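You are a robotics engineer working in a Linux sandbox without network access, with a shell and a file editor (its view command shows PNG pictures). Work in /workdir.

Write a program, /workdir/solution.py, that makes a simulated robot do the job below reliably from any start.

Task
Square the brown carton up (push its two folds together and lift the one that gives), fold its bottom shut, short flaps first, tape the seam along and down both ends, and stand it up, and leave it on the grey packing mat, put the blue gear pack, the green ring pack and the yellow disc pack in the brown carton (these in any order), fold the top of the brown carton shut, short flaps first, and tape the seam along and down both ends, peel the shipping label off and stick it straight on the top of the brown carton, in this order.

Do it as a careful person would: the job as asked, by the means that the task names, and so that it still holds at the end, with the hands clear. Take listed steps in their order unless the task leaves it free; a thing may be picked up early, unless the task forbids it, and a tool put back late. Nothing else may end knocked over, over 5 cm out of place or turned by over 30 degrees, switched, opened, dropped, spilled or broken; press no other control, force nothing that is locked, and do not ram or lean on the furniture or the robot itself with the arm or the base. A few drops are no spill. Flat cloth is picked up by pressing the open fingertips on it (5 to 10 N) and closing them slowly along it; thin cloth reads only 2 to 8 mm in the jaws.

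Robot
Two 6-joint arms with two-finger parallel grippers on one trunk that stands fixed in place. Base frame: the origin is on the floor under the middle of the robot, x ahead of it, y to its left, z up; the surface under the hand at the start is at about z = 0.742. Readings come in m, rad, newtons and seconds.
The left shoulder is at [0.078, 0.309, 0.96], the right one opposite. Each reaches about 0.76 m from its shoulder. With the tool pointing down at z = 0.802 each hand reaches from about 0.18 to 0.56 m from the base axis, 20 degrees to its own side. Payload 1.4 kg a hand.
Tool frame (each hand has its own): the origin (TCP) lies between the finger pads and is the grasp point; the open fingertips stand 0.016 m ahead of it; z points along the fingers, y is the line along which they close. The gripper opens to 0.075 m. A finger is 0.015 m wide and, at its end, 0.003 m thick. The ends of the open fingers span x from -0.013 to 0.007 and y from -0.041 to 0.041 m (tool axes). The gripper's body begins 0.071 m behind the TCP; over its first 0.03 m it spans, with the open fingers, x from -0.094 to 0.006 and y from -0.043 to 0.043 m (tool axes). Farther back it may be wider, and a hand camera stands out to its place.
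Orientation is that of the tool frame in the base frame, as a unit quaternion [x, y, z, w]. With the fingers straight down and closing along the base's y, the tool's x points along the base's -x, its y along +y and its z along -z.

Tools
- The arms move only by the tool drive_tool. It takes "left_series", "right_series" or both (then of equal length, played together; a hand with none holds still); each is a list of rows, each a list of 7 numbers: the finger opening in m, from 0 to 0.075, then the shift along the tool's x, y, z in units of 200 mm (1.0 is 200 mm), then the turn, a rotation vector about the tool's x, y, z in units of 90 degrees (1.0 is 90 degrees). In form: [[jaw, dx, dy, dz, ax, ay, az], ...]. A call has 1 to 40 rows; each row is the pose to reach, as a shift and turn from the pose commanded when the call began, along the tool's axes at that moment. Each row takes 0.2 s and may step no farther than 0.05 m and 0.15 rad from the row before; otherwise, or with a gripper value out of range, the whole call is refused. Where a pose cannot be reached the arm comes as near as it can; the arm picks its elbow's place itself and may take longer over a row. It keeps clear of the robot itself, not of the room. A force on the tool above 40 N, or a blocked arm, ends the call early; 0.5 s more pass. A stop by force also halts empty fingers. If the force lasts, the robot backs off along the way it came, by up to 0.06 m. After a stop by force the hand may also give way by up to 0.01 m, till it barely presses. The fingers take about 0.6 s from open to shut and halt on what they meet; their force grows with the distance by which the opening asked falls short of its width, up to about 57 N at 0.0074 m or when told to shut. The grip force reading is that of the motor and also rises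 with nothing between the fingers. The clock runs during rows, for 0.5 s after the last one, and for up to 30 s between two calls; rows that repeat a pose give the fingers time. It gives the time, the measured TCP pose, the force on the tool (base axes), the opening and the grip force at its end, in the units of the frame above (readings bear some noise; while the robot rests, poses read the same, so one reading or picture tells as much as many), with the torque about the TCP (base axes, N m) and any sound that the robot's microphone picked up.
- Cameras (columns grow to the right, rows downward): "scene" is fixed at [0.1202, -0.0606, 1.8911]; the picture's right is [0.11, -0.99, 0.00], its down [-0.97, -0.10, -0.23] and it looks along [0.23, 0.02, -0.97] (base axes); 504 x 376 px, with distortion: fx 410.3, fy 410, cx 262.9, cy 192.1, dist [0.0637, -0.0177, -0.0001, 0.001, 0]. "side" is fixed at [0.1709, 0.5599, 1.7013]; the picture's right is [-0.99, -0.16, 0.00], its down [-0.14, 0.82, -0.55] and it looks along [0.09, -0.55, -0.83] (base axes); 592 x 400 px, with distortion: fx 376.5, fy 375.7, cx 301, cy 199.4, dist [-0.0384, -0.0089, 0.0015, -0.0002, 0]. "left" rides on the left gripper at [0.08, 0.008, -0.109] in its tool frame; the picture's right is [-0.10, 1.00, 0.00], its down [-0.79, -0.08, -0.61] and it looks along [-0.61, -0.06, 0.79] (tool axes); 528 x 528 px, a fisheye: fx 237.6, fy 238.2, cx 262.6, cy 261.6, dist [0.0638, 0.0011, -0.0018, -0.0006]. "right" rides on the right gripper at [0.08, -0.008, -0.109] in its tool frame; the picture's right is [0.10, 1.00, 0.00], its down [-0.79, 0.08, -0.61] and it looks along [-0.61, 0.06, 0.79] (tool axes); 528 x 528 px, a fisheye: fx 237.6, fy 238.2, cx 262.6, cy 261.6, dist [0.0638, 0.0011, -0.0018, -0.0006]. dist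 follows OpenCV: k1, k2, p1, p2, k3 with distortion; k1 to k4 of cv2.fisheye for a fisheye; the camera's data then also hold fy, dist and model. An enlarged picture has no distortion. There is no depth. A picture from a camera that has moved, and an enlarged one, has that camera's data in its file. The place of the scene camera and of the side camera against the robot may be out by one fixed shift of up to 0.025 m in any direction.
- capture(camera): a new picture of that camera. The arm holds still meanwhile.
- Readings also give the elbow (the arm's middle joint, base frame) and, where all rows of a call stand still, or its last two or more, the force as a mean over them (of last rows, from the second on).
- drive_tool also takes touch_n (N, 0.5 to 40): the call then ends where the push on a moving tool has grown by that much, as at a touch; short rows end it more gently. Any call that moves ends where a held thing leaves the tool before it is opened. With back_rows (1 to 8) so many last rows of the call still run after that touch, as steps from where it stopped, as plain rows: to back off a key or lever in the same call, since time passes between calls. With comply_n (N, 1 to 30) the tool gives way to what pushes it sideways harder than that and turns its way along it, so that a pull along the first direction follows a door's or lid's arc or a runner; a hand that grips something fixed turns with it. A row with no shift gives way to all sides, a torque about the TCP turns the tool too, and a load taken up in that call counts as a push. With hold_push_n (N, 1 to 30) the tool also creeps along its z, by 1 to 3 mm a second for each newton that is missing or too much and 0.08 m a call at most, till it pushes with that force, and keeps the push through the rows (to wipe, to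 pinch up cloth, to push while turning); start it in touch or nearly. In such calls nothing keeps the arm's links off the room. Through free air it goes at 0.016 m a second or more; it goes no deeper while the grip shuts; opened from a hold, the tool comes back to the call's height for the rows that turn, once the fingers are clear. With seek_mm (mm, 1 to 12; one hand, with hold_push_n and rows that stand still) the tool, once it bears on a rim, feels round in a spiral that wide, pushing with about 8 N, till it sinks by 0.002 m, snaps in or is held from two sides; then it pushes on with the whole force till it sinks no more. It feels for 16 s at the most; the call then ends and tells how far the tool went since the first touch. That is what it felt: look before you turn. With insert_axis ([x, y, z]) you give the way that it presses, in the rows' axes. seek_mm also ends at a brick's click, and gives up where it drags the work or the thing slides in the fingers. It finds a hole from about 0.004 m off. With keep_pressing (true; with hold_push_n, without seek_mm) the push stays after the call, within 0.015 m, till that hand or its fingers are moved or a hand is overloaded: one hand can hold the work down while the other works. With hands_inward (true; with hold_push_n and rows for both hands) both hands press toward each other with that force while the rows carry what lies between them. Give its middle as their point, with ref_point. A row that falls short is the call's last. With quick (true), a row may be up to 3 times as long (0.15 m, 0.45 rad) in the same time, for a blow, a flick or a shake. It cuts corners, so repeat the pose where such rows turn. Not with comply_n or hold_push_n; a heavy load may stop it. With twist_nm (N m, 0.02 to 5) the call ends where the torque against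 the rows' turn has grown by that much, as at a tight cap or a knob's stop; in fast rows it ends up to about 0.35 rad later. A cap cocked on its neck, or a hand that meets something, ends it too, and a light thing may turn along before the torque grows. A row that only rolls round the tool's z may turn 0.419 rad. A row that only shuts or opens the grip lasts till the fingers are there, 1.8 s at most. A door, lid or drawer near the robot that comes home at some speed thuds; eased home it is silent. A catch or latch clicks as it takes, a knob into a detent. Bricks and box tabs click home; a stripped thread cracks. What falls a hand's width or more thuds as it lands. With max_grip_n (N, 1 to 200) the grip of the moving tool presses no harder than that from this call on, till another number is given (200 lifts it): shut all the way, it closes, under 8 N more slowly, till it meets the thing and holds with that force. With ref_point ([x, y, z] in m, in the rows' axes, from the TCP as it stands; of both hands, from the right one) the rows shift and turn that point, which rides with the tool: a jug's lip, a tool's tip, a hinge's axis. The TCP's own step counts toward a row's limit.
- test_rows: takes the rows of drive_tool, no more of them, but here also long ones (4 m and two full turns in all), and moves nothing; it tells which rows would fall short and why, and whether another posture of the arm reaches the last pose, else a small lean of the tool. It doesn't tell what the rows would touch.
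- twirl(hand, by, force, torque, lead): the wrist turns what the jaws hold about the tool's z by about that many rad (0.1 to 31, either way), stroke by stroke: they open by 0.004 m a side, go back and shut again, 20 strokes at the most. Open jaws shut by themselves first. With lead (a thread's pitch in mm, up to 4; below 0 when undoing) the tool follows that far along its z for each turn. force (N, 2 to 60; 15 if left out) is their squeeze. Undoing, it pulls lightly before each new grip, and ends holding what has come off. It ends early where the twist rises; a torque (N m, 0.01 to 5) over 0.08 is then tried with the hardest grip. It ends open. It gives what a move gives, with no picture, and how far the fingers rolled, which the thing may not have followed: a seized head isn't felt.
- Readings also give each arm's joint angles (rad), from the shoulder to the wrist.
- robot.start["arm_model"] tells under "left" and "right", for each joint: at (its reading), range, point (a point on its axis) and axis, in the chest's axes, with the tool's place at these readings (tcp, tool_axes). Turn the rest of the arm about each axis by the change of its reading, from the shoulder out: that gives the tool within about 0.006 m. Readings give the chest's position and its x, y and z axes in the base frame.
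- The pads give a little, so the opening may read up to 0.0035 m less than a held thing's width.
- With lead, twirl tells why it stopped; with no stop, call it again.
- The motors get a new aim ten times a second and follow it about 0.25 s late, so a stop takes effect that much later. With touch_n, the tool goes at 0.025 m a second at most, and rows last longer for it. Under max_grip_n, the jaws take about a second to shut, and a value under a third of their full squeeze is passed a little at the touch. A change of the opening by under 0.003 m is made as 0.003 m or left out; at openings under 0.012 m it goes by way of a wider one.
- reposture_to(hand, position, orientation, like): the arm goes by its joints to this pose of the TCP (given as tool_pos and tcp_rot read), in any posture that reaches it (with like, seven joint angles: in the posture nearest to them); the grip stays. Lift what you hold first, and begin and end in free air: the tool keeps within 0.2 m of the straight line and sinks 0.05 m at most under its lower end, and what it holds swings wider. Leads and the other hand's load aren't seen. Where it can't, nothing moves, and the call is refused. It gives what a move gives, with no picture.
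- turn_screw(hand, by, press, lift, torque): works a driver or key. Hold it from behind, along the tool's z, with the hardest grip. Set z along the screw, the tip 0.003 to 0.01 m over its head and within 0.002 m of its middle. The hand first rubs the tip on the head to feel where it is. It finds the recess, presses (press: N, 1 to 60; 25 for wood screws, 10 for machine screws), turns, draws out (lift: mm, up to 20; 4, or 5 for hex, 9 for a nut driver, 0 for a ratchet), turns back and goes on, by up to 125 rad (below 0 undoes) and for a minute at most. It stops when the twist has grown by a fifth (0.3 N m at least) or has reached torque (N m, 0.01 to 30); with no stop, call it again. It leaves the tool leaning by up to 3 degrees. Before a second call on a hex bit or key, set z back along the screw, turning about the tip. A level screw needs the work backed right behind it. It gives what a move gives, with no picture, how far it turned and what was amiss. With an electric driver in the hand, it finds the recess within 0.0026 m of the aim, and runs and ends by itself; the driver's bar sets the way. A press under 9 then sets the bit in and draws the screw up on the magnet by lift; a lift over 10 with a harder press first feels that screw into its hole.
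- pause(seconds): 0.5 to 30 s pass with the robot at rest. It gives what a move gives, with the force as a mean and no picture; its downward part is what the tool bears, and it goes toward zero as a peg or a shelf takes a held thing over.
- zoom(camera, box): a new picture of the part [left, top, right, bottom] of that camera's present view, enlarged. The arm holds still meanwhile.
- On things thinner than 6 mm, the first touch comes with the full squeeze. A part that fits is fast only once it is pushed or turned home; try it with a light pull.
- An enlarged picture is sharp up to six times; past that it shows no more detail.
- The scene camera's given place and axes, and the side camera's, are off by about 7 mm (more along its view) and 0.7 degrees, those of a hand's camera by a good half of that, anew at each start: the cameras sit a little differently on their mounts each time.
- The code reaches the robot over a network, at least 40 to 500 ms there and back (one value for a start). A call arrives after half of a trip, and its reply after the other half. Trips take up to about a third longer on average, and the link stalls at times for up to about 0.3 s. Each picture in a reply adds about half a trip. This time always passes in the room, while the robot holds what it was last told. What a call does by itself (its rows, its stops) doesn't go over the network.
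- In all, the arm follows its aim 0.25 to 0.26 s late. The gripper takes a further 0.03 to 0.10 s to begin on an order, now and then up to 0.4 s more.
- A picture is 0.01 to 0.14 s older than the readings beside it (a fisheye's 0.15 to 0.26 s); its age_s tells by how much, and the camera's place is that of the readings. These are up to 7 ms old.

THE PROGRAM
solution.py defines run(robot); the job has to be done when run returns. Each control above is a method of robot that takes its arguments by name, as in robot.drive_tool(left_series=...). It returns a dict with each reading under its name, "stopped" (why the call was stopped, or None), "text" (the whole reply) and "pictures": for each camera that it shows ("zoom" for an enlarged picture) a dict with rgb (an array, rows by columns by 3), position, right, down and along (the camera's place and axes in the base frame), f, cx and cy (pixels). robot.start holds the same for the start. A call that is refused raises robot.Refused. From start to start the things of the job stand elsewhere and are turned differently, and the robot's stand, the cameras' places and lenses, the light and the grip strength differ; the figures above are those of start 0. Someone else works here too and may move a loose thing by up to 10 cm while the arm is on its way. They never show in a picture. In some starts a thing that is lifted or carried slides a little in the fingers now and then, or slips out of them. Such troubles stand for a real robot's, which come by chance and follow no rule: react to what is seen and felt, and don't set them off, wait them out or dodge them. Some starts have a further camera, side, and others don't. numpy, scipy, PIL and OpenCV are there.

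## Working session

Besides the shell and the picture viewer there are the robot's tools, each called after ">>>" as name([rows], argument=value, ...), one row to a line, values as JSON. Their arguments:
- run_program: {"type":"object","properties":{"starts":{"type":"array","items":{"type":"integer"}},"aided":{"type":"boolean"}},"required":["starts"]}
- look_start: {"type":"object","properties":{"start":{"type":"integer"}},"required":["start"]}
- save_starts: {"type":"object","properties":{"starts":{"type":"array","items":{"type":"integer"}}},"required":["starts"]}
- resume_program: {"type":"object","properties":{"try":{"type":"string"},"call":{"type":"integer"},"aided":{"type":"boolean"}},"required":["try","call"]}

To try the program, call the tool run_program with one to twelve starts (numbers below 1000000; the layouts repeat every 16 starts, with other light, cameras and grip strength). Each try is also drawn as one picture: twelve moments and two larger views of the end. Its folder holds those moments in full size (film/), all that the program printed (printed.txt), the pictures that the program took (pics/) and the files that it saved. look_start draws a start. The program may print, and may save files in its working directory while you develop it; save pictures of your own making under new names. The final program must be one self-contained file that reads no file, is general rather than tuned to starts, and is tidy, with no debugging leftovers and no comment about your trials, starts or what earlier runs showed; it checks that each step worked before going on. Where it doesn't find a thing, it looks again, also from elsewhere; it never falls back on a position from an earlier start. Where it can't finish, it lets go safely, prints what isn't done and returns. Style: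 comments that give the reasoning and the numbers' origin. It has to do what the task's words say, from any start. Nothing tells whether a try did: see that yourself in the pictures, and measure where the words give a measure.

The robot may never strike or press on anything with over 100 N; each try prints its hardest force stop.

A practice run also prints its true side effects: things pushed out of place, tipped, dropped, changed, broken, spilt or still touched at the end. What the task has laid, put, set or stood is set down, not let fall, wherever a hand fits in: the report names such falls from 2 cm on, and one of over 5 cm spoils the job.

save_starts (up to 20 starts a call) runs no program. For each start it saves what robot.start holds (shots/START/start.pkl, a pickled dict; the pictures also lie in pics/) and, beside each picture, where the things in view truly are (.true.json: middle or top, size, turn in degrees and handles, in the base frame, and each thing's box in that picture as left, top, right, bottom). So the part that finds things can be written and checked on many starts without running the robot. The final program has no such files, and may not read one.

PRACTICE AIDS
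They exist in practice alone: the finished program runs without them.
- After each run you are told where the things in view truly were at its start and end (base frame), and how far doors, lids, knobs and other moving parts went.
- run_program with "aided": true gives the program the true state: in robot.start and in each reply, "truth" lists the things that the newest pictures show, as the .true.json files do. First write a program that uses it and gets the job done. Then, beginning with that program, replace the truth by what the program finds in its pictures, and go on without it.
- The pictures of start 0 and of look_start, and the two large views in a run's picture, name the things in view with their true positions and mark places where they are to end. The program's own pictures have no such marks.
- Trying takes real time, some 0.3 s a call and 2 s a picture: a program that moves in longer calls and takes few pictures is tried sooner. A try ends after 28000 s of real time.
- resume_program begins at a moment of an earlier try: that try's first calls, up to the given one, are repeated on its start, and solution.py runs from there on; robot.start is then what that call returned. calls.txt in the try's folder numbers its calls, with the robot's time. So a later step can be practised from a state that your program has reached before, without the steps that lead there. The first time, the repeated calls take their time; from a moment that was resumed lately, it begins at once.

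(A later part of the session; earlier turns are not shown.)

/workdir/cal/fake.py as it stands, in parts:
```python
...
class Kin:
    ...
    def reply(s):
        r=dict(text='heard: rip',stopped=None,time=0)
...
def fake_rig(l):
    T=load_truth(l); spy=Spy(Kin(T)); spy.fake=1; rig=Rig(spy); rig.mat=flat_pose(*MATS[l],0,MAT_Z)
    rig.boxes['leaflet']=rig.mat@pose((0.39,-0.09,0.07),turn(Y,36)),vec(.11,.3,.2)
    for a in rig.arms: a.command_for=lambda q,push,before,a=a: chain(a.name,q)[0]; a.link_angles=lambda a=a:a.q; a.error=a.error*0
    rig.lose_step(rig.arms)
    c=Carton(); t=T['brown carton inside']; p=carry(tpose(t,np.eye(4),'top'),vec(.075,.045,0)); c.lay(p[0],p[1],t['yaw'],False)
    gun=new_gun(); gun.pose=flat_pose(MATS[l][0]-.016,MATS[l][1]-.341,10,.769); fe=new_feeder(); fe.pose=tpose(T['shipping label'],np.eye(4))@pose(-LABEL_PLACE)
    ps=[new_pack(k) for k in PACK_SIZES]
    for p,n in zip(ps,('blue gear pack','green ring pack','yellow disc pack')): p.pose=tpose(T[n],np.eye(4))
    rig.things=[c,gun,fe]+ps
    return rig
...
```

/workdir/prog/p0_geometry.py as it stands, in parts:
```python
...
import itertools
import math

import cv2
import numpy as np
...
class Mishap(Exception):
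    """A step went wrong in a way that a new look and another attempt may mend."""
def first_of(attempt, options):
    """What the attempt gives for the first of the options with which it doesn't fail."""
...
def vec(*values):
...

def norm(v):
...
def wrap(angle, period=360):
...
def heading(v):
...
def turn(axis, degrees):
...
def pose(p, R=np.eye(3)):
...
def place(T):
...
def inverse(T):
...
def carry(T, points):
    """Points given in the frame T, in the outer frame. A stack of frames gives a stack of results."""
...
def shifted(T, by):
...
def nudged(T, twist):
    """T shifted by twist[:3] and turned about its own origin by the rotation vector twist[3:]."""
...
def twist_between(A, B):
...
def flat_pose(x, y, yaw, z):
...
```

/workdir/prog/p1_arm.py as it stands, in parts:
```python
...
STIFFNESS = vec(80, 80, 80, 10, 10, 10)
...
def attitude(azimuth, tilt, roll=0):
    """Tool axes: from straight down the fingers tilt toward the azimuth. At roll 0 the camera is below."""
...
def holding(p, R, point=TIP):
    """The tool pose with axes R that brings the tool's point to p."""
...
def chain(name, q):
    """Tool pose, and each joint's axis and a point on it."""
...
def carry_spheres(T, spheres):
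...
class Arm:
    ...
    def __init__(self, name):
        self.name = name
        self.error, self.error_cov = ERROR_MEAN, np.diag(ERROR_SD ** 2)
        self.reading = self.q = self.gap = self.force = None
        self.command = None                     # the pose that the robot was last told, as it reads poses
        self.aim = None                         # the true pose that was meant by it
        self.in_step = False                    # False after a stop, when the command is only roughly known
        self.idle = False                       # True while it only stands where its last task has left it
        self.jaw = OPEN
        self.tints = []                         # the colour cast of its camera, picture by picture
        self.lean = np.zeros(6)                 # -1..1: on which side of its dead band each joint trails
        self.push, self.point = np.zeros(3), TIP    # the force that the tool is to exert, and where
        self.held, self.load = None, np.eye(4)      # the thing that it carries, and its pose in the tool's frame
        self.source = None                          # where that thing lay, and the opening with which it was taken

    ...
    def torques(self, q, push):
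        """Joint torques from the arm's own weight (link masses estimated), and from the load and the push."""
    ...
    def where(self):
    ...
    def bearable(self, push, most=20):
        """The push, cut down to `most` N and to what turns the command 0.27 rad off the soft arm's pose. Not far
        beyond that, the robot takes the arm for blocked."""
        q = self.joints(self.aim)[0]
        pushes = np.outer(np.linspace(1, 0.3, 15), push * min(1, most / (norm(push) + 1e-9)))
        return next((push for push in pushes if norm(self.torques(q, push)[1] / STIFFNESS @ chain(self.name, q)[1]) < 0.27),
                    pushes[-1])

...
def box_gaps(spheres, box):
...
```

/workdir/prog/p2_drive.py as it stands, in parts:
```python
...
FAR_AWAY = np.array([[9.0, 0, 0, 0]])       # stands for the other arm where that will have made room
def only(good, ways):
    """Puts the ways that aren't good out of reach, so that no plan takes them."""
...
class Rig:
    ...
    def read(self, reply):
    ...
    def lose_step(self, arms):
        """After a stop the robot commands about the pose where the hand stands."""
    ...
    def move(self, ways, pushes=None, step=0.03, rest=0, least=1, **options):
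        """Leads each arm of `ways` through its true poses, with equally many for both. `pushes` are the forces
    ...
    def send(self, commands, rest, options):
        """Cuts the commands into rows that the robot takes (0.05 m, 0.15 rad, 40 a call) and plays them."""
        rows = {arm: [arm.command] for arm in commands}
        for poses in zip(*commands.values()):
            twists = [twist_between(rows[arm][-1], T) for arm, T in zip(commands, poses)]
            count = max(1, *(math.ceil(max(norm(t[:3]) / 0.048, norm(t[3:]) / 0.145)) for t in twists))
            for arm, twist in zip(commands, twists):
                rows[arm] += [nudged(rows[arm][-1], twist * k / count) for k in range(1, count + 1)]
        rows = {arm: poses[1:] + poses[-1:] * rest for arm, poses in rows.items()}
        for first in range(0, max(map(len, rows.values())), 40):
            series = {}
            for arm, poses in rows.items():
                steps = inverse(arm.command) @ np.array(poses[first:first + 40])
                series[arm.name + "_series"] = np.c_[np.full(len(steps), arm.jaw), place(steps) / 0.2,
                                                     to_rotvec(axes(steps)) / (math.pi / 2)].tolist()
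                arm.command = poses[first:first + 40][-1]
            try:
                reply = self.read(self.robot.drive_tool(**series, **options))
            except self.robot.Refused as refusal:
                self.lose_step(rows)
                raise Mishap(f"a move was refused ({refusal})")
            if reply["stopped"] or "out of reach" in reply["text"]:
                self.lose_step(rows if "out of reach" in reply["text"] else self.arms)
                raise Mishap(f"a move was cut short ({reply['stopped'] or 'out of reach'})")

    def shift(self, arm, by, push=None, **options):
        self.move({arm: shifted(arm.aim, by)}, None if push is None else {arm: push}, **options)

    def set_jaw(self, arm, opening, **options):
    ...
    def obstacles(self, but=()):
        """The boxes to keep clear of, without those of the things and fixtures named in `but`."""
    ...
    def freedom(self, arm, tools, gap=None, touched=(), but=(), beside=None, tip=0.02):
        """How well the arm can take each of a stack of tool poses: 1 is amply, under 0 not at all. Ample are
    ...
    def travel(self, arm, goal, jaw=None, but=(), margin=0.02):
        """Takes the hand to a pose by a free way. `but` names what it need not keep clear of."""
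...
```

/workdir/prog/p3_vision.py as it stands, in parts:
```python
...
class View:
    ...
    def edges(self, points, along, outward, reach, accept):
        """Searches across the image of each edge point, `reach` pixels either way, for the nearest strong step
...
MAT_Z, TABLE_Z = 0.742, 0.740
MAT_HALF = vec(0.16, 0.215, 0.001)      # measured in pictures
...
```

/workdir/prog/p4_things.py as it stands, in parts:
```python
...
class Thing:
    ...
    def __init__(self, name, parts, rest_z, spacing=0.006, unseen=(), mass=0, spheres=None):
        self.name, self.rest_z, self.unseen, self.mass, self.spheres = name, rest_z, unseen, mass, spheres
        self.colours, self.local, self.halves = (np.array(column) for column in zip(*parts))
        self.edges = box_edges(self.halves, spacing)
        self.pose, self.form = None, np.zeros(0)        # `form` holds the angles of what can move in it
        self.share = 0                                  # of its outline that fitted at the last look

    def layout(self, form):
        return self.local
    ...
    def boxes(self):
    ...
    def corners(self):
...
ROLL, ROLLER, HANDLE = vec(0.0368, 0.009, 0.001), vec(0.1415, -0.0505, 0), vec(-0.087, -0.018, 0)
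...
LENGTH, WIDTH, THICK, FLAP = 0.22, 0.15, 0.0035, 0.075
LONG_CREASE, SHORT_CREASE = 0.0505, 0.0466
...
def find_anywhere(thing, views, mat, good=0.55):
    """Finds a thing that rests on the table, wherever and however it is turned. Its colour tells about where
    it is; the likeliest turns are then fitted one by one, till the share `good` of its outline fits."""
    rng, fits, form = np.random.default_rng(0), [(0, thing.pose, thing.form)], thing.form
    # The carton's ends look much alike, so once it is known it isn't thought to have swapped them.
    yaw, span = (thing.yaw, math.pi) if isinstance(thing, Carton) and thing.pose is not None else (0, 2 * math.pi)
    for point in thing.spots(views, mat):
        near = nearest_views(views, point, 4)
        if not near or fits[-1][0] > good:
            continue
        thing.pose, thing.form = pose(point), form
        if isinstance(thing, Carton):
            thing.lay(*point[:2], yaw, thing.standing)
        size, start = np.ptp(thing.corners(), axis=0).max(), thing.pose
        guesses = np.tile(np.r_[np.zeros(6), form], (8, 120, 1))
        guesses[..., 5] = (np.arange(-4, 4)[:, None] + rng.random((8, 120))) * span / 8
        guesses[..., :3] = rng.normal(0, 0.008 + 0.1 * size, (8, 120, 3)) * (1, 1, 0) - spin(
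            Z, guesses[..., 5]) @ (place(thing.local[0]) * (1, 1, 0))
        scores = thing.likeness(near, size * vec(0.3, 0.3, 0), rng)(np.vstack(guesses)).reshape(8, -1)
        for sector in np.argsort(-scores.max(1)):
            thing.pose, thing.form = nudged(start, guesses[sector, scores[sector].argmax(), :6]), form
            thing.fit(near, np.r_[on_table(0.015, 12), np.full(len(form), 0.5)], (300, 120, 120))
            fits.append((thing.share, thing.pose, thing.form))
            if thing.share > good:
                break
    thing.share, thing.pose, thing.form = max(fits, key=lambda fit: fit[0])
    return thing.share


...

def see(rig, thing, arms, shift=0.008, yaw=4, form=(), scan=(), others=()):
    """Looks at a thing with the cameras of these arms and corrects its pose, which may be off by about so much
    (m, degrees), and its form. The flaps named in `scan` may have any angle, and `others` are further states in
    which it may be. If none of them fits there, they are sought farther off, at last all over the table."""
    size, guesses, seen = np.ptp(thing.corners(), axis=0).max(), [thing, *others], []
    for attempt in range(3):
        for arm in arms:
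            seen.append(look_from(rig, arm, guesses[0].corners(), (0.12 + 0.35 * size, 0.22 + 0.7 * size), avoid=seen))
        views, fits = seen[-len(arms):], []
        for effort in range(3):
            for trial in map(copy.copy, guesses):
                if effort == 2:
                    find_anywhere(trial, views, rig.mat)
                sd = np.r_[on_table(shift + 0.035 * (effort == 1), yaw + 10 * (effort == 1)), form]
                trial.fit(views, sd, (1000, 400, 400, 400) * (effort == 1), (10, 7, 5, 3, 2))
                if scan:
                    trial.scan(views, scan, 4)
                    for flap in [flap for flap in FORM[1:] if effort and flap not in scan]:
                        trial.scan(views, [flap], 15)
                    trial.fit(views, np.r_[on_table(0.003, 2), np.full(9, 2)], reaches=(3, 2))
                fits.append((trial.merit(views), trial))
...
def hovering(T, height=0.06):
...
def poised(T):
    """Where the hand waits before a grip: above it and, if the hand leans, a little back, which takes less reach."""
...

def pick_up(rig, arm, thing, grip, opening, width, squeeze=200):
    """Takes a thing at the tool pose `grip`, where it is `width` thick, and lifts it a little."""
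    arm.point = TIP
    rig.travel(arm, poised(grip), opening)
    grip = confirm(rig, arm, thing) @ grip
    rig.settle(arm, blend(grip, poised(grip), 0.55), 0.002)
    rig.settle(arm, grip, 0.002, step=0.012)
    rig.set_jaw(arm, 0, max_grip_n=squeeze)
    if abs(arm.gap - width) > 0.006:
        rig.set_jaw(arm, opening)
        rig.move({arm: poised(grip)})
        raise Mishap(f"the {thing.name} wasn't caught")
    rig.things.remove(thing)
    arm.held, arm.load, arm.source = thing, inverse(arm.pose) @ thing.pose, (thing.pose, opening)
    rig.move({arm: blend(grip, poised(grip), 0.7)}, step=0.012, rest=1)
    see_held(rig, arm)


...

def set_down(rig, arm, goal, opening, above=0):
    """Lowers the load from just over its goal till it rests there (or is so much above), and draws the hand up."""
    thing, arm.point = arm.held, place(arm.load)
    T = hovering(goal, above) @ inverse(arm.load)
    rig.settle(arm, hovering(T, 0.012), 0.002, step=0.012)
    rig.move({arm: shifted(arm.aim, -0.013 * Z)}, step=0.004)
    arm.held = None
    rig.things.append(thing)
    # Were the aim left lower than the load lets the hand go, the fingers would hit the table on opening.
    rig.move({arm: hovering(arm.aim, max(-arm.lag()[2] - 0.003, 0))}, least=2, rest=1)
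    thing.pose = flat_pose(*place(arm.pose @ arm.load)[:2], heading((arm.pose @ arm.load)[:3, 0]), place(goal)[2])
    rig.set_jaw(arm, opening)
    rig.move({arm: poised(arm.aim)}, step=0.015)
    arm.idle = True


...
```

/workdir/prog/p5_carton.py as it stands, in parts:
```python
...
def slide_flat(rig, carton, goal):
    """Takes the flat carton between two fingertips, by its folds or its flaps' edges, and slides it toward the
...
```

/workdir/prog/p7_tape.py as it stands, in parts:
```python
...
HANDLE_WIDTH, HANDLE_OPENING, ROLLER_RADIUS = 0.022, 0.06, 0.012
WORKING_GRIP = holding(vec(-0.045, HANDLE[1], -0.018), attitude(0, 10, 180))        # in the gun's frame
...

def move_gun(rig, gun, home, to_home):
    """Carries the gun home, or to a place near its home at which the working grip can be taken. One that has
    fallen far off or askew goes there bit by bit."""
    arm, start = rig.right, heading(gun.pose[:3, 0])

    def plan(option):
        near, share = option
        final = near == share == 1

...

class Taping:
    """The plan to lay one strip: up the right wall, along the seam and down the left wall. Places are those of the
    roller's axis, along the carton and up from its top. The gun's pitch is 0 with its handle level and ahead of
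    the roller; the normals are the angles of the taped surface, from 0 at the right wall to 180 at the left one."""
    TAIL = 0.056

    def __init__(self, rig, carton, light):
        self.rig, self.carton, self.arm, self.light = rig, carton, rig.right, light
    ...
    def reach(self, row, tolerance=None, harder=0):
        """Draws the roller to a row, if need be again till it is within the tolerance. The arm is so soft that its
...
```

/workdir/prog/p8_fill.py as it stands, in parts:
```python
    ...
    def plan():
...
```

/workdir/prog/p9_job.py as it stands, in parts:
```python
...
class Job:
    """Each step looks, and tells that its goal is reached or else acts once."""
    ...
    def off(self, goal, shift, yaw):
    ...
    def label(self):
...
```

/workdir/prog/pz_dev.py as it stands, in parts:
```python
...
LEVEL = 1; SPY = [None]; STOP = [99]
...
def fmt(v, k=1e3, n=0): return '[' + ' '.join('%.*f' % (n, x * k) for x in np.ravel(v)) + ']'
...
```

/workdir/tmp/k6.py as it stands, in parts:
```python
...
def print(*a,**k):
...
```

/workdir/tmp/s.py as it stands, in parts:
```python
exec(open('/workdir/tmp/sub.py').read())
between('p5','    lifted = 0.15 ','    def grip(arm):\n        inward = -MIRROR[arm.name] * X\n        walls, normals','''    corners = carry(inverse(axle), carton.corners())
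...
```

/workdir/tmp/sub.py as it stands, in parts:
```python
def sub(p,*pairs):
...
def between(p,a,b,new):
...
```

```bash
cd /workdir; cat > tmp/ed1.py <<'EOF'
exec(open('/workdir/tmp/sub.py').read())
sub('p0','import math\n','import math\nimport re\n')
# --- blocked arm
sub('p1','''        self.source = None   ''','''        self.most_turn = 0.255                      # by which a push may turn its command off its pose (rad)
        self.source = None   ''')
sub('p1','''        """The push, cut down to `most` N and to what turns the command 0.27 rad off the soft arm's pose. Not far
        beyond that, the robot takes the arm for blocked."""''','''        """The push, cut down to `most` N and to what the soft wrist bears. With its command turned about 0.27 rad off
        its pose, the robot takes the arm for blocked."""''')
sub('p1','''        return next((push for push in pushes if norm(self.torques(q, push)[1] / STIFFNESS @ chain(self.name, q)[1]) < 0.27),
                    pushes[-1])''','''        turns = [norm(self.torques(q, push)[1] / STIFFNESS @ chain(self.name, q)[1]) for push in pushes]
        return next((push for push, turned in zip(pushes, turns) if turned < self.most_turn), pushes[-1])''')
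between('p2','''            if reply["stopped"] or "out of reach"''','''    def shift(''','''            self.check_stop(reply, rows)

    def check_stop(self, reply, arms):
        """A row that falls short by little does no harm: the next free move makes the command known again."""
        if reply["stopped"]:
            for arm in arms:
                if "blocked" in reply["stopped"] and norm(arm.push) > 8:
                    arm.most_turn = max(0.9 * arm.most_turn, 0.19)
            self.lose_step(self.arms)
            raise Mishap(f"a move was cut short ({reply['stopped']})")
        if "out of reach" in reply["text"]:
            short = np.array(re.findall(r"short by ([\\d.]+) m and ([\\d.]+) rad", reply["text"]), float)
            if not len(short) or (short > (0.025, 0.1)).any():
                self.lose_step(arms)
                raise Mishap("a pose was out of reach")
            for arm in arms:
                arm.in_step &= f"{arm.name} hand out of reach" not in reply["text"]

''')
# --- fallen things
sub('p4','''        self.share = 0                                  # of its outline that fitted at the last look
''','''        self.share = 0                                  # of its outline that fitted at the last look
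        self.rest = np.eye(4)                           # how it lies, if a fall has turned it out of its flat pose
''')
sub('p4','thing.pose, thing.form = pose(point), form','thing.pose, thing.form = pose(point) @ thing.rest, form')
sub('p4','def see(rig, thing, arms, shift=0.008, yaw=4, form=(), scan=(), others=()):','def see(rig, thing, arms, shift=0.008, yaw=4, form=(), scan=(), others=(), lost=False):')
sub('p4','''If none of them fits there, they are sought farther off, at last all over the table."""''','''If none of them fits there, they are sought farther off, and at last, or at once if it is `lost`,
    all over the table."""''')
sub('p4','for effort in range(3):','for effort in range(2 * lost, 3):')
sub('p4','find_anywhere(trial, views, rig.mat)','find_anywhere(trial, views, rig.mat, 0.7 if lost else 0.55)')
sub('p4','''def pick_up(rig, arm, thing, grip, opening, width, squeeze=200):
    """Takes a thing at the tool pose `grip`, where it is `width` thick, and lifts it a little."""''','''def pick_up(rig, arm, thing, grip, opening, width, squeeze=200, snug=np.eye(4)):
    """Takes a thing at the tool pose `grip`, where it is `width` thick, and lifts it a little. `snug` is the turn
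    that the shutting jaws give it, in its own frame."""''')
sub('p4','inverse(arm.pose) @ thing.pose, (thing.pose, opening)','inverse(arm.pose) @ thing.pose @ snug, (thing.pose, opening)')
sub('p4','''def set_down(rig, arm, goal, opening, above=0):
    """Lowers the load from just over its goal till it rests there (or is so much above), and draws the hand up."""''','''def set_down(rig, arm, goal, opening, above=0, back=0):
    """Lowers the load from just over its goal till it rests there (or is so much above), and draws the hand so far
    back, and up."""''')
sub('p4','''    thing.pose = flat_pose(*place(arm.pose @ arm.load)[:2], heading((arm.pose @ arm.load)[:3, 0]), place(goal)[2])
    rig.set_jaw(arm, opening)
    rig.move({arm: poised(arm.aim)}, step=0.015)''','''    thing.pose = nudged(goal, twist_between(goal, arm.pose @ arm.load) * (1, 1, 0, 0, 0, 1))
    rig.set_jaw(arm, opening)
    clear = arm.aim @ pose(-back * Z)
    rig.move({arm: [clear, poised(clear)]}, step=0.015)''')
between('p7','def move_gun(','class Taping','''def height_for(gun, R):
    """The heights at which the gun, with these axes, just touches the table."""
    return TABLE_Z - (R @ carry(inverse(gun.pose), gun.corners()).T)[..., 2, :].min(-1)


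def see_gun(rig, gun):
    """After a fall it may lie right, on its back, or on either edge, propped by the end of its handle."""
    states = [copy.copy(gun) for _ in range(4 * (gun.share == 0))]
    for state, R in zip(states, turn(Y, (0, 0, *EDGE_SLOPES)) @ turn(X, (0, 180, -90, 90))):
        state.rest = pose(Z * (height_for(gun, R) - gun.rest_z), R)
        state.pose = flat_pose(*place(gun.pose)[:2], heading(gun.pose[:3, 0]), gun.rest_z) @ state.rest
    vars(gun).update(vars(states[0]) if states else {})
    see(rig, gun, [rig.right], 0.015, 8, others=states[1:], lost=bool(states))


def rolled(gun):
    """By how much the gun lies turned about its handle: 0, 90, -90 or 180."""
    return 90 * round(math.atan2(*gun.pose[2, 1:3]) / (math.pi / 2))


def carry_gun(rig, gun, make_goals, ranges, back=0):
    """Takes the gun by its handle from above, to one of the goals that `make_goals` gives for values from the ranges,
    with tool poses that have to be free there. Where reach is short, the hand leans across the handle, which then
    turns to lie flat in the jaws."""
    arm, level = rig.right, pose(HANDLE * Y, turn(X, -rolled(gun)))

    def make(along, depth, tilt, lean, way_round, *values):
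        grips = level @ holding(np.c_[along, 0 * along, depth], attitude(0, tilt, 180 * (way_round > 0)))
        snug = pose(HANDLE, turn(X, lean * (np.abs(lean) > 12))) @ pose(-HANDLE)
        goals, good, next_grips = make_goals(grips, *values)
        way = np.stack([gun.pose @ inverse(snug) @ grips, goals @ grips, next_grips], 1)
        return only(good, np.concatenate([way, poised(way)], 1)), goals, snug

    grips = [(-0.11, -0.06, -0.045), (-0.019, -0.018, -0.004), (-60, 20, 60), (-40, 0, 40), (-1, -0.2, 1)]
    way, goal, snug = rig.plan(arm, "move the gun", make, grips + ranges,
                               {0: {"touched": gun.boxes()[:8:2]}, **dict.fromkeys(range(1, 6), {})},
                               gap=HANDLE_OPENING, but=["gun"], beside=FAR_AWAY, tip=0)
    pick_up(rig, arm, gun, way[0], HANDLE_OPENING, HANDLE_HEIGHT if rolled(gun) % 180 else HANDLE_WIDTH, snug=snug)
    arm.source = goal, HANDLE_OPENING, 0, back
    if back:        # it will tip over, and has to be sought anew
        gun.share = 0
    rig.travel(arm, hovering(goal, 0.04) @ inverse(arm.load))
    set_down(rig, arm, *arm.source)


def room_for_gun(rig, gun, goals, margin):
    """Whether it lies clear of the rest there, with its roll well on the table."""
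    gaps = [box_gaps(carry_spheres(goals, gun.spheres), box).min(1) for box in rig.obstacles(["gun", "table"])]
    return (np.min(gaps, 0) > margin) & (carry(goals, ROLL)[:, 0] > rig.mat[0, 3] - 0.15)


def right_gun(rig, gun):
    """Rolls it about its handle, from its back onto an edge or from an edge onto its right side. The hand can't lie
    flat on the table, so the gun tips the last part of the way by itself; it does so from 65 degrees down."""
    roll = rolled(gun)

    def make_goals(grips, x, y, yaw, side, tilt, raised):
        side = np.where(side > 0, 1, -1) if roll % 180 == 0 else np.sign(roll)
        slopes = np.where(side > 0, EDGE_SLOPES[1], EDGE_SLOPES[0]) * (roll % 180 == 0)
        R = turn(Z, yaw) @ turn(Y, slopes + raised) @ turn(X, side * tilt)
        goals = pose(np.c_[x, y, height_for(gun, R)], R)
        return goals, room_for_gun(rig, gun, goals, 0.05), goals @ grips @ pose(-0.04 * Z)

    tilts = (25, 30, 52) if roll % 180 else (80, 90, 102)
    carry_gun(rig, gun, make_goals, [(0.32, 0.52), (-0.68, -0.45), (-180, 180), (-1, 1), tilts, (-3, 0, 25)], 0.04)


def move_gun(rig, gun, home, to_home):
    """Carries the gun home, or to a place near its home at which the working grip can be taken. One that has
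    fallen far off or askew goes there bit by bit."""
    if rolled(gun):
        return right_gun(rig, gun)
    start = heading(gun.pose[:3, 0])

    def attempt(option):
        near, share = option
        final = near == share == 1

        def make_goals(grips, x, y, yaw):
            ends = place(gun.pose)[:2] * (1 - near) + near * place(home)[:2] + np.c_[x, y]
            goals = flat_pose(*ends.T, start + share * wrap(heading(home[:3, 0]) + yaw - start), gun.rest_z)
            off_mat = carry(goals, ROLL)[:, 1] < rig.mat[1, 3] - MAT_HALF[1] - 0.06
            good = room_for_gun(rig, gun, goals, 0.03) & (off_mat | (not final)) | (final and to_home)
            return goals, good, goals @ (WORKING_GRIP if final and not to_home else grips)

        # It is carried from its stand several times, so that lies well within reach.
        stand = [(-0.17, np.clip(0.37 - home[0, 3], -0.13, -0.02), 0.02), (-0.04, 0.02, 0.06), (15, 40, 80)]
        return stand if not (to_home and final) else [(-0.012, 0, 0.012), (-0.012, 0, 0.012), (-8, 0, 8)], make_goals

    carry_gun(rig, gun, [attempt(option) for option in ((1, 1), (1, 0.6), (1, 0.3), (0.5, 0.5), (0.5, 0.1))])


''')
EOF
cat tmp/sub.py; sed -n 20,38p prog/p0_geometry.py; sed -n 118,131p prog/p0_geometry.py; sed -n 60,125p prog/p8_fill.py
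```

```text
def sub(p,*pairs):
    p='/workdir/prog/'+[f for f in __import__('os').listdir('/workdir/prog') if f.startswith(p)][0]; s=open(p).read()
    for a,b in zip(pairs[::2],pairs[1::2]):
        assert a in s,(p,a)
        s=s.replace(a,b)
    open(p,'w').write(s)
def between(p,a,b,new):
    p='/workdir/prog/'+[f for f in __import__('os').listdir('/workdir/prog') if f.startswith(p)][0]; s=open(p).read()
    i=s.index(a); j=s.index(b,i+1) if b else len(s)
    open(p,'w').write(s[:i]+new+s[j:])
class Mishap(Exception):
    """A step went wrong in a way that a new look and another attempt may mend."""


def first_of(attempt, options):
    """What the attempt gives for the first of the options with which it doesn't fail."""
    for option in options[:-1]:
        try:
            return attempt(option)
        except Mishap:
            continue
    return attempt(options[-1])


# ---------------------------------------------------------------------------------------------------------
# Geometry. Poses are 4 x 4 matrices; most helpers also take stacks of them.
# ---------------------------------------------------------------------------------------------------------
X, Y, Z = np.eye(3)



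def nudged(T, twist):
    """T shifted by twist[:3] and turned about its own origin by the rotation vector twist[3:]."""
    return pose(place(T) + twist[..., :3], from_rotvec(twist[..., 3:]) @ axes(T))


def twist_between(A, B):
    return np.concatenate([place(B) - place(A), to_rotvec(axes(B) @ np.swapaxes(axes(A), -1, -2))], -1)


def blend(A, B, share):
    return nudged(A, twist_between(A, B) * share)

    return np.minimum(*(rig.freedom(rig.right, T, PACK_OPENING, but=[pack.name], beside=FAR_AWAY)
                        for T in (grips, poised(grips))))


def free_spots(rig, pack):
    """Poses on the table, the freest first: all of them, and those at which the right hand takes the pack upright."""
    near = max(0.25, rig.mat[0, 3] - 0.18)      # the table ends 0.23 m before the mat's middle
    spots = flat_pose(*np.mgrid[near:near + 0.17:0.02, -0.08:0.24:0.02, 0:360:22.5].reshape(3, -1), pack.rest_z)
    gap = np.min([box_gaps(carry_spheres(spots, pack.spheres), box).min(1) for box in rig.obstacles([pack.name, "table"])], 0)
    spots = spots[np.argsort(-gap)][:max((gap > 0.025).sum(), 1)]
    return spots, spots[upright_grips(rig, pack, spots) > 0.6]


def bring_pack(rig, pack, spots):
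    """A leaning hand reaches farther. It brings the pack to one of the spots."""
    def make(share, tilt, along, rank, way_round):
        likes, grips = alike(pack, share), pack_grip(pack, tilt, along * (pack.halves[0, 0] - 0.016))
        goals = spots[(rank * len(spots)).astype(int)] @ flat_pose(0, 0, 180 * (way_round > 0), 0)
        way = np.stack([likes @ grips, goals @ grips], 1)
        return np.concatenate([way, poised(way)], 1), likes, goals, grips

    arm, (_, like, goal, grip) = first_of(lambda arm: (arm, rig.plan(
        arm, f"bring the {pack.name}", make, [(0, 1), (-35, 10, 60), (-1, 0, 1), (0, 0, 0.999), (-1, 1)],
        dict.fromkeys(range(4), {}), gap=PACK_OPENING, but=[pack.name], beside=FAR_AWAY)), rig.arms)
    rig.park(rig.other(arm))
    take_pack(rig, arm, pack, like, grip)
    rig.travel(arm, hovering(goal, 0.04) @ inverse(arm.load))
    set_down(rig, arm, goal, PACK_OPENING)


def lower_pack(rig, carton, across, floor):
    """Takes the held pack down through the middle of the opening, then over to `across`, and sets it down."""
    arm, pack = rig.right, rig.right.held
    opening = 2 * pack.halves[0, 1] + 0.007
    packs = [thing.name for thing in rig.things if thing.name.endswith("pack")]
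    above = 0.005 * (floor == FLOOR)        # any deeper, the wrist would land on the edge of the front flap

    def make(way_round, along, middle, lean):
        # A pack that has sunk or tipped in the fingers touches down with its lowest corner.
        below = carry(arm.load, pack.halves[0] * list(itertools.product((-1, 1), repeat=3)))[:, 2].max()
        puts = pose(np.c_[along, middle, 0 * along + floor + below], attitude(180 * (way_round > 0), 0))
        return way_down(carton.foot @ hovering(puts, 0.014), lean), carton.foot @ shifted(puts, np.outer(across - middle, Y))

    def plan():
        return rig.plan(arm, f"put the {pack.name} in", make, [(-1, 1), (-0.012, 0, 0.012), (-0.01, 0, 0.01), (0, 0, 30)],
                        dict.fromkeys(range(4), {}), gap=opening, but=["carton", *packs], touched=brushed(carton),
                        beside=FAR_AWAY)

    rig.travel(arm, plan()[0][0])
    see_held(rig, arm)
    confirm(rig, arm, carton)
    way, put = plan()
    arm.point = TIP
    rig.travel(arm, way[0])
    descend(rig, arm, way[1], blend(*way[2:], 0.6))
    rig.move({arm: hovering(put, 0.025)}, step=0.012)
    watch(rig, arm)  #dev
    set_down(rig, arm, put @ arm.load, opening, above)
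    rig.move({arm: way[1::-1]}, step=0.02)


def look_inside(rig, carton, pack):
    """Looks from straight above, past the open flaps, and corrects the poses of the carton and of the pack."""
    arm = rig.right

    def make(azimuth, tilt, roll, height):
```

```bash
cd /workdir; python3 - <<'EOF'
s=open('tmp/ed1.py').read()
s=s[:s.index("sub('p4','''def set_down(")]
s+=r"""
sub('p4','''def set_down(rig, arm, goal, opening, above=0):
    \"\"\"Lowers the load from just over its goal till it rests there (or is so much above), and draws the hand up.\"\"\"''','''def set_down(rig, arm, goal, opening, above=0, tips=False):
    \"\"\"Lowers the load from just over its goal till it rests there (or is so much above), and draws the hand up. If
    it then `tips` over, the fingers are drawn out from under it first, and its pose is no longer known.\"\"\"''')
sub('p4','''    rig.move({arm: poised(arm.aim)}, step=0.015)
''','''    if tips:
        rig.move({arm: arm.aim @ pose(-0.04 * Z)}, step=0.01)
        thing.share = 0
    rig.move({arm: poised(arm.aim)}, step=0.015)
''')
sub('p7','HANDLE_WIDTH, HANDLE_OPENING, ROLLER_RADIUS = 0.022, 0.06, 0.012\n','''HANDLE_WIDTH, HANDLE_HEIGHT, HANDLE_OPENING, ROLLER_RADIUS = 0.022, 0.032, 0.06, 0.012
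EDGE_SLOPES = -21.6, -7     # of the handle, when its end and the roll or the roller bear the gun
''')
between('p7','def move_gun(','class Taping',open('/workdir/tmp/gun_new.py').read())
sub('p9','see(rig, gun, [rig.right], 0.015, 8)','see_gun(rig, gun)','see(self.rig, self.gun, [self.rig.right], 0.015, 8)','see_gun(self.rig, self.gun)')
sub('p7','''    return rig.freedom(rig.right, np.array([grip, poised(grip)]), HANDLE_OPENING, but=["gun"], beside=FAR_AWAY).min() > 0.4''',
'''    free = rig.freedom(rig.right, np.array([grip, poised(grip)]), HANDLE_OPENING, but=["gun"], beside=FAR_AWAY)
    return free.min() > 0.4 and not rolled(gun)''')
sub('p9','''        if norm(miss[:2]) < 0.02 and abs(miss[5]) < math.radians(12):''','''        if norm(miss[:2]) < 0.02 and norm(miss[3:]) < math.radians(12):''')
sub('p9','''("put the gun back", self.return_gun, 8), ("stick the label on", self.label, 5),
                ("leave the carton on the mat", self.leave, 2)]''','''("stick the label on", self.label, 5), ("leave the carton on the mat", self.leave, 2),
                ("put the gun back", self.return_gun, 10)]''')
between('p9','    def goal(self','    def off(','''    def goal(self, posture):
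        \"\"\"Where the carton is to be: on the mat, where both hands reach it and the leaflet, the gun and the label leave
        room. Bottom up it may stand partly beside the mat.\"\"\"
        x, y, _ = place(self.rig.mat)
        if posture == "flat":
            goal = flat_pose(np.clip(0.49, x - 0.06, x + 0.05), np.clip(-0.12, y + 0.06, y + 0.09), -96, MAT_Z) @ pose(X * WIDTH / 2)
        elif posture == "bottom up":
            goal = flat_pose(max(0.44, x - 0.14), min(-0.165, y + 0.14), -85.5, MAT_Z)
        else:
            goal = flat_pose(np.clip(0.44, x - 0.075, x + 0.075), np.clip(-0.165, y - 0.09, y + 0.09), -85.5, MAT_Z)
        nearer = np.arange(0, min(0.041, goal[0, 3] - 0.39) if posture == "flat" else 0.001, 0.01)
        shifts = [vec(-dx, -dy, 0) for dx in nearer for dy in np.arange(0, 0.081, 0.01)]
        return shifted(goal, max(shifts, key=lambda by: self.room(shifted(goal, by), posture) - 0.25 * norm(by)))

    def room(self, foot, posture):
        \"\"\"The gap, if under 0.03 m, that the carton leaves to the feeder and its label. When the flat one is squared
        up, its left wall leans out by 45 degrees.\"\"\"
        space = foot, vec(LENGTH / 2 + THICK, WIDTH / 2 + THICK, 0.18)
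        if posture == "flat":
            wall = foot @ pose(-X * (WIDTH + LENGTH) / 2, turn(Y, -45))
            space = wall @ pose((0.05, 0, WIDTH / 2)), vec(0.05, LONG_CREASE + FLAP, WIDTH / 2)
        part, local = self.feeder.edges[:2]
        points = carry(self.feeder.pose, place(self.feeder.local[part]) + local)
        return min(box_gaps(np.c_[points, 0 * part], space).min(), 0.03)

''')
sub('p9','''        if not self.off(self.goal("flat"), (0.015, 0.035), 7):
            return True
        self.doubt = dict(shift=0.02, yaw=8, shear=0.5)
        slide_flat(self.rig, self.carton, self.goal("flat"))''','''        goal = self.goal("flat")
        roomy = self.room(self.carton.foot, "flat") > min(self.room(goal, "flat") - 0.012, 0.014)
        if roomy and not self.off(goal, (0.015, 0.035), 7):
            return True
        self.doubt = dict(shift=0.02, yaw=8, shear=0.5)
        slide_flat(self.rig, self.carton, goal)''')
"""
open('tmp/ed1.py','w').write(s)
open('tmp/gun_new.py','w').write('''def height_for(gun, R):
    """The heights at which the gun, with these axes, just touches the table."""
    return TABLE_Z - (R @ carry(inverse(gun.pose), gun.corners()).T)[..., 2, :].min(-1)


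def rolled(gun):
    """By how much the gun lies turned about its handle: 0, or 90 or 180 either way."""
    return 90 * round(math.atan2(*gun.pose[2, 1:3]) / (math.pi / 2))


def see_gun(rig, gun):
    """After a fall it may lie right, on its back, or on either edge."""
    if gun.share > 0 and not rolled(gun):
        return see(rig, gun, [rig.right], 0.015, 8)
    states = [gun, *(copy.copy(gun) for _ in range(3))]
    for state, R in zip(states, turn(Y, (0, 0, *EDGE_SLOPES)) @ turn(X, (0, 180, -90, 90))):
        state.rest = pose(Z * (height_for(state, R) - gun.rest_z), R)
        state.pose = flat_pose(*place(state.pose)[:2], heading(state.pose[:3, 0]), gun.rest_z) @ state.rest
    gun.share = 0
    see(rig, gun, [rig.right], 0.01, 6, others=states[1:], lost=True)


def carry_gun(rig, gun, options, tips=False):
    """Takes the gun by its handle from above, and sets it down elsewhere. Each of the options has a function that
    makes goals, tells the good ones and names a further tool pose that has to be free, and ranges of values for it.
    If reach is short, the hand leans across the handle, which then turns to lie flat in the jaws."""
    arm, level = rig.right, pose(HANDLE * Y, turn(X, -rolled(gun)))

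    def plan(option):
        most_lean, (make_goals, ranges) = option

        def make(along, depth, tilt, lean, way_round, *values):
            grips = level @ holding(np.c_[along, 0 * along, depth], attitude(0, tilt, 180 * (way_round > 0)))
            snug = pose(HANDLE, turn(X, lean)) @ pose(-HANDLE)
            goals, good, further = make_goals(grips, *values)
            way = np.stack([gun.pose @ snug @ grips, goals @ grips, further], 1)
            return only(good, np.concatenate([way, poised(way)], 1)), goals, snug

        grip = [(-0.11, -0.06, -0.045), (-0.019, -0.018, -0.004), (-60, 20, 60), (-most_lean, 0, most_lean), (-1, -0.2, 1)]
        return rig.plan(arm, "move the gun", make, grip + ranges,
                        {0: {"touched": gun.boxes()[:8:2]}, **dict.fromkeys(range(1, 6), {})},
                        gap=HANDLE_OPENING, but=["gun"], beside=FAR_AWAY, tip=0)

    way, goal, snug = first_of(plan, list(itertools.product((0, 40), options)))
    pick_up(rig, arm, gun, way[0], HANDLE_OPENING, HANDLE_HEIGHT if rolled(gun) % 180 else HANDLE_WIDTH, snug=snug)
    arm.source = goal, HANDLE_OPENING, 0, tips
    rig.travel(arm, hovering(goal, 0.04) @ inverse(arm.load))
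    set_down(rig, arm, *arm.source)


def room_for_gun(rig, gun, goals, margin):
    """Whether it lies clear of the rest there, with its roll well on the table."""
    free = [box_gaps(carry_spheres(goals, gun.spheres), box).min(1) for box in rig.obstacles(["gun", "table"])]
    return (np.min(free, 0) > margin) & (carry(goals, ROLL)[:, 0] > rig.mat[0, 3] - 0.15)


def right_gun(rig, gun):
    """Rolls it about its handle, from its back onto an edge, or from an edge toward its right side. The hand can't lie
    flat on the table, so the gun tips the rest of that way by itself, as it does from 65 degrees down."""
    on_edge = rolled(gun) % 180

    def make_goals(grips, x, y, yaw, side, roll, raised):
        side = np.sign(rolled(gun)) if on_edge else np.where(side > 0, 1, -1)
        slopes = 0 if on_edge else np.where(side < 0, *EDGE_SLOPES)
        R = turn(Z, yaw) @ turn(Y, slopes + raised) @ turn(X, side * roll)
        goals = pose(np.c_[x, y, height_for(gun, R)], R)
        return goals, room_for_gun(rig, gun, goals, 0.05), goals @ grips @ pose(-0.04 * Z)

    ranges = [(0.32, 0.52), (-0.68, -0.45), (-180, 180), (-1, 1), (25, 30, 52) if on_edge else (80, 90, 102), (-3, 0, 25)]
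    carry_gun(rig, gun, [(make_goals, ranges)], tips=True)


def move_gun(rig, gun, home, to_home):
    """Carries the gun home, or to a stand near its home at which the working grip can be taken. One that has
    fallen far off or askew goes there bit by bit."""
    if rolled(gun):
        return right_gun(rig, gun)
    start = heading(gun.pose[:3, 0])

    def option(near, share):
        final = near == share == 1

        def make_goals(grips, x, y, yaw):
            ends = place(gun.pose)[:2] * (1 - near) + near * place(home)[:2] + np.c_[x, y]
            goals = flat_pose(*ends.T, start + share * wrap(heading(home[:3, 0]) + yaw - start), gun.rest_z)
            off_mat = carry(goals, ROLL)[:, 1] < rig.mat[1, 3] - MAT_HALF[1] - 0.06
            good = room_for_gun(rig, gun, goals, 0.03) & (off_mat | (not final)) | (final and to_home)
            return goals, good, goals @ (WORKING_GRIP if final and not to_home else grips)

        if final and to_home:
            return make_goals, [(-0.012, 0, 0.012), (-0.012, 0, 0.012), (-8, 0, 8)]
        return make_goals, [(-0.17, np.clip(0.37 - home[0, 3], -0.13, -0.02), 0.02), (-0.04, 0.02, 0.06), (15, 40, 80)]

    carry_gun(rig, gun, [option(*shares) for shares in ((1, 1), (1, 0.6), (1, 0.3), (0.5, 0.5), (0.5, 0.1))])


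''')
EOF
python3 tmp/ed1.py && sed -i 's/    rig.things=\[c,gun,fe\]+ps/    rig.things=[c,gun,fe]+ps; gun.share=1/' cal/fake.py && cat > tmp/s10.py <<'EOF'
exec(open('/workdir/cal/fake.py').read()); LEVEL=0
for l in range(16):
    rig=fake_rig(l); job=Job(rig.robot); job.rig=rig; job.carton,job.gun,job.feeder=rig.things[:3]; o=[]; t0=time.time()
    for p in ('flat','bottom up','upright'):
        g=job.goal(p); o.append(fmt(place(g@pose(-X*WIDTH/2*(p=='flat')))[:2])+'%.0f'%(job.room(g,p)*1e3))
    print(l,MATS[l],*o,'%.2f'%(time.time()-t0))
EOF
python3 tmp/s10.py; grep -n "def explain" -A14 prog/pz_dev.py | cut -c1-260
```

```text
0 (0.385, -0.25) [415 -190]30 [440 -165]30 [440 -165]30 0.00
1 (0.435, -0.3) [475 -270]30 [440 -185]28 [440 -210]30 0.01
2 (0.385, -0.3) [415 -290]30 [440 -205]30 [440 -210]30 0.00
3 (0.485, -0.2) [470 -130]30 [440 -165]30 [440 -165]30 0.01
4 (0.585, -0.25) [525 -180]30 [445 -165]30 [510 -165]30 0.01
5 (0.535, -0.35) [460 -290]30 [440 -210]30 [460 -260]30 0.01
6 (0.385, -0.25) [415 -210]30 [440 -165]30 [440 -165]30 0.00
7 (0.585, -0.3) [525 -210]30 [445 -165]30 [510 -210]30 0.01
8 (0.385, -0.2) [425 -170]30 [440 -165]30 [440 -165]30 0.00
9 (0.435, -0.25) [475 -220]30 [440 -165]30 [440 -165]30 0.01
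10 (0.485, -0.15) [450 -90]30 [440 -165]30 [440 -165]30 0.01
11 (0.435, -0.25) [475 -220]30 [440 -165]30 [440 -165]30 0.01
12 (0.485, -0.25) [460 -160]30 [440 -165]30 [440 -165]30 0.01
13 (0.485, -0.2) [490 -120]29 [440 -165]30 [440 -165]30 0.01
14 (0.385, -0.3) [425 -290]30 [440 -215]30 [440 -220]30 0.00
15 (0.385, -0.25) [405 -240]27 [440 -165]30 [440 -165]30 0.00
74:def explain(rig, arm, what, way, free, values, checks, scene):
75-    FREE.append((free, arm.name[0] + '.' + what))
76-    if not (LEVEL >= 3 or LEVEL >= 1 and free < 0.3): return
77-    o = []
78-    for T, (k, special) in zip(way, checks.items()):
79-        s = {**scene, **special}; f = rig.freedom(arm, T[None], **s)[0]; q, room = arm.joints(T); sp = arm.spheres(q, s.get('gap')); but = s.get('but', ())
80-        if f > free + .1 or f > .9: continue
81-        d = {n: box_gaps(sp, b) for n, b in rig.boxes.items() if n not in but and n != 'table'}
82-        d.update({t.name.split()[0] + str(j): box_gaps(sp, b) for t in rig.things if t.name not in but for j, b in enumerate(t.boxes())})
83-        behind = (carry(T, TIP) - sp[:, :3]) @ T[:3, 2]; behind[HAND_SPHERES:] = 1
84-        d.update({'T%d' % j: np.where(behind < s.get('tip', .02), 1, box_gaps(sp, b)) for j, b in enumerate([*s.get('touched', ()), rig.boxes['table']])})
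85-        am = np.clip(.2 * behind, .005, .02); n = min(d, key=lambda n: (d[n] / am).min()); i = (d[n] / am).argmin()
86-        other = s.get('beside'); ap = sphere_gap(sp, rig.other(arm).body() if other is None else other)
87-        m = np.r_[q - arm.error[:6] - JOINT_LOW, JOINT_HIGH - q + arm.error[:6]]; j = 'reach' if m.min() > room + 1e-6 else 'j%d%s' % (m.argmin() % 6 + 1, '-+'[m.argmin() // 6])
88-        o.append('%d:%s' % (k, j if abs(room / .2 - f) < 1e-6 else 'arm%.0f#%d' % (ap * 1e3, np.argmin([sphere_gap(x[None], rig.other(arm).body() if other is None else other) for x in sp])) if abs((ap - .01) / .03 - f) < 1e-6 else '%s#%d=%.0f' % (n, i, d[n]
```

```bash
cd /workdir; (python3 tmp/k6.py 1 2 4 0 1 2 3 4 5 6 7 > tmp/o1.txt 2>&1 &  python3 tmp/k6.py 1 2 4 8 9 10 11 12 13 14 15 > tmp/o2.txt 2>&1; wait); cat tmp/o1.txt tmp/o2.txt | grep -v "^ *saw\|check\|err\|lag\|fits\|slide the carton" | cut -c1-200 | head -70
```

```text
   plan l pin the carton 0.11 [-30 78 35 -75] 1:crossbar#69=2
0 [440 -165 867] 1:[1.00] 3:[1.00 1.00] 4:[0.11 0.78] 5:[0.60] 4s
   plan r lift the fold 0.02 [-40 110 35 -37] 1:gun8#55=0
1 [467 -345 820] 1:[] 3:[-1.34 -0.86 -2.18 0.92 1.00] the right hand has no room to lift the fold 2s
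   plan l pin the carton 0.00 [-30 69 35 -75] 0:crossbar#59=1 1:crossbar#69=0 2:reach
   plan r lift the fold -0.11 [-31 114 35 -0] 1:gun8#55=-2 2:gun7#37=-1
2 [407 -365 820] 1:[1.00] 3:[0.56 -0.12 1.00 1.00] the right hand has no room to lift the fold 3s
3 [440 -165 867] 1:[] 3:[-0.16 1.00 1.00] 4:[0.76 1.00] 5:[1.00] 2s
4 [445 -165 867] 1:[1.00] 3:[-4.84 -3.34 -8.61 -1.80 -10.20 -5.18 -3.53 -7.03 0.19 1.00 -1.63 0.63 1.00] 4:[1.00 1.00] 5:[0.84] 2s
   plan l bring the blue pack -3.65 [1 60 1 1 1] 2:reach
5 [440 -210 867] 1:[-3.65 0.95] 3:[0.72 1.00] 4:[0.63 1.00] 5:[0.50] 3s
   plan l pin the carton 0.11 [-30 78 35 -75] 1:crossbar#69=2
6 [440 -165 867] 1:[] 3:[0.41 1.00 0.59 -0.14 1.00 -0.19 -1.78 1.00 -1.96 -4.32 0.72 0.60 1.00 0.58] 4:[0.11 0.50] 5:[0.64] 5s
7 [445 -165 867] 1:[1.00] 3:[0.80 -0.11 0.82 0.65] 4:[1.00 1.00] 5:[0.98] 2s
   plan r lift the fold 0.02 [-40 110 35 -1] 1:gun8#55=0
8 [417 -245 820] 1:[] 3:[0.74 0.67] the right hand has no room to lift the fold 3s
   plan r lift the fold 0.02 [-40 110 35 -1] 1:gun8#55=0
9 [467 -295 820] 1:[] 3:[-2.87 0.83 1.00] the right hand has no room to lift the fold 2s
10 [440 -165 867] 1:[] 3:[1.00 -0.37 1.00 1.00] 4:[0.55 1.00] 5:[0.91] 2s
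   plan r lift the fold 0.02 [-40 110 35 -292] 1:gun8#55=0
11 [467 -295 820] 1:[1.00] 3:[-0.84 0.96 1.00] the right hand has no room to lift the fold 3s
12 [440 -165 867] 1:[1.00] 3:[0.91 0.98] 4:[0.64 1.00] 5:[1.00] 2s
13 [440 -165 867] 1:[] 3:[1.00 1.00] 4:[1.00 1.00] 5:[0.85] 2s
   plan l pin the carton 0.19 [-30 66 35 -79] 0:crossbar#59=4 1:crossbar#69=4 2:T0#12=1
   plan r lift the fold -0.11 [-37 110 35 -1] 0:gun7#34=-0 1:gun8#55=-2
14 [417 -365 820] 1:[] 3:[-0.17 0.66 0.70] the right hand has no room to lift the fold 3s
   plan l pin the carton -0.15 [10 83 49 -87] 2:reach
15 [397 -315 820] 1:[] 3:[1.00 0.10] the left hand has no room to pin the carton 1s
```

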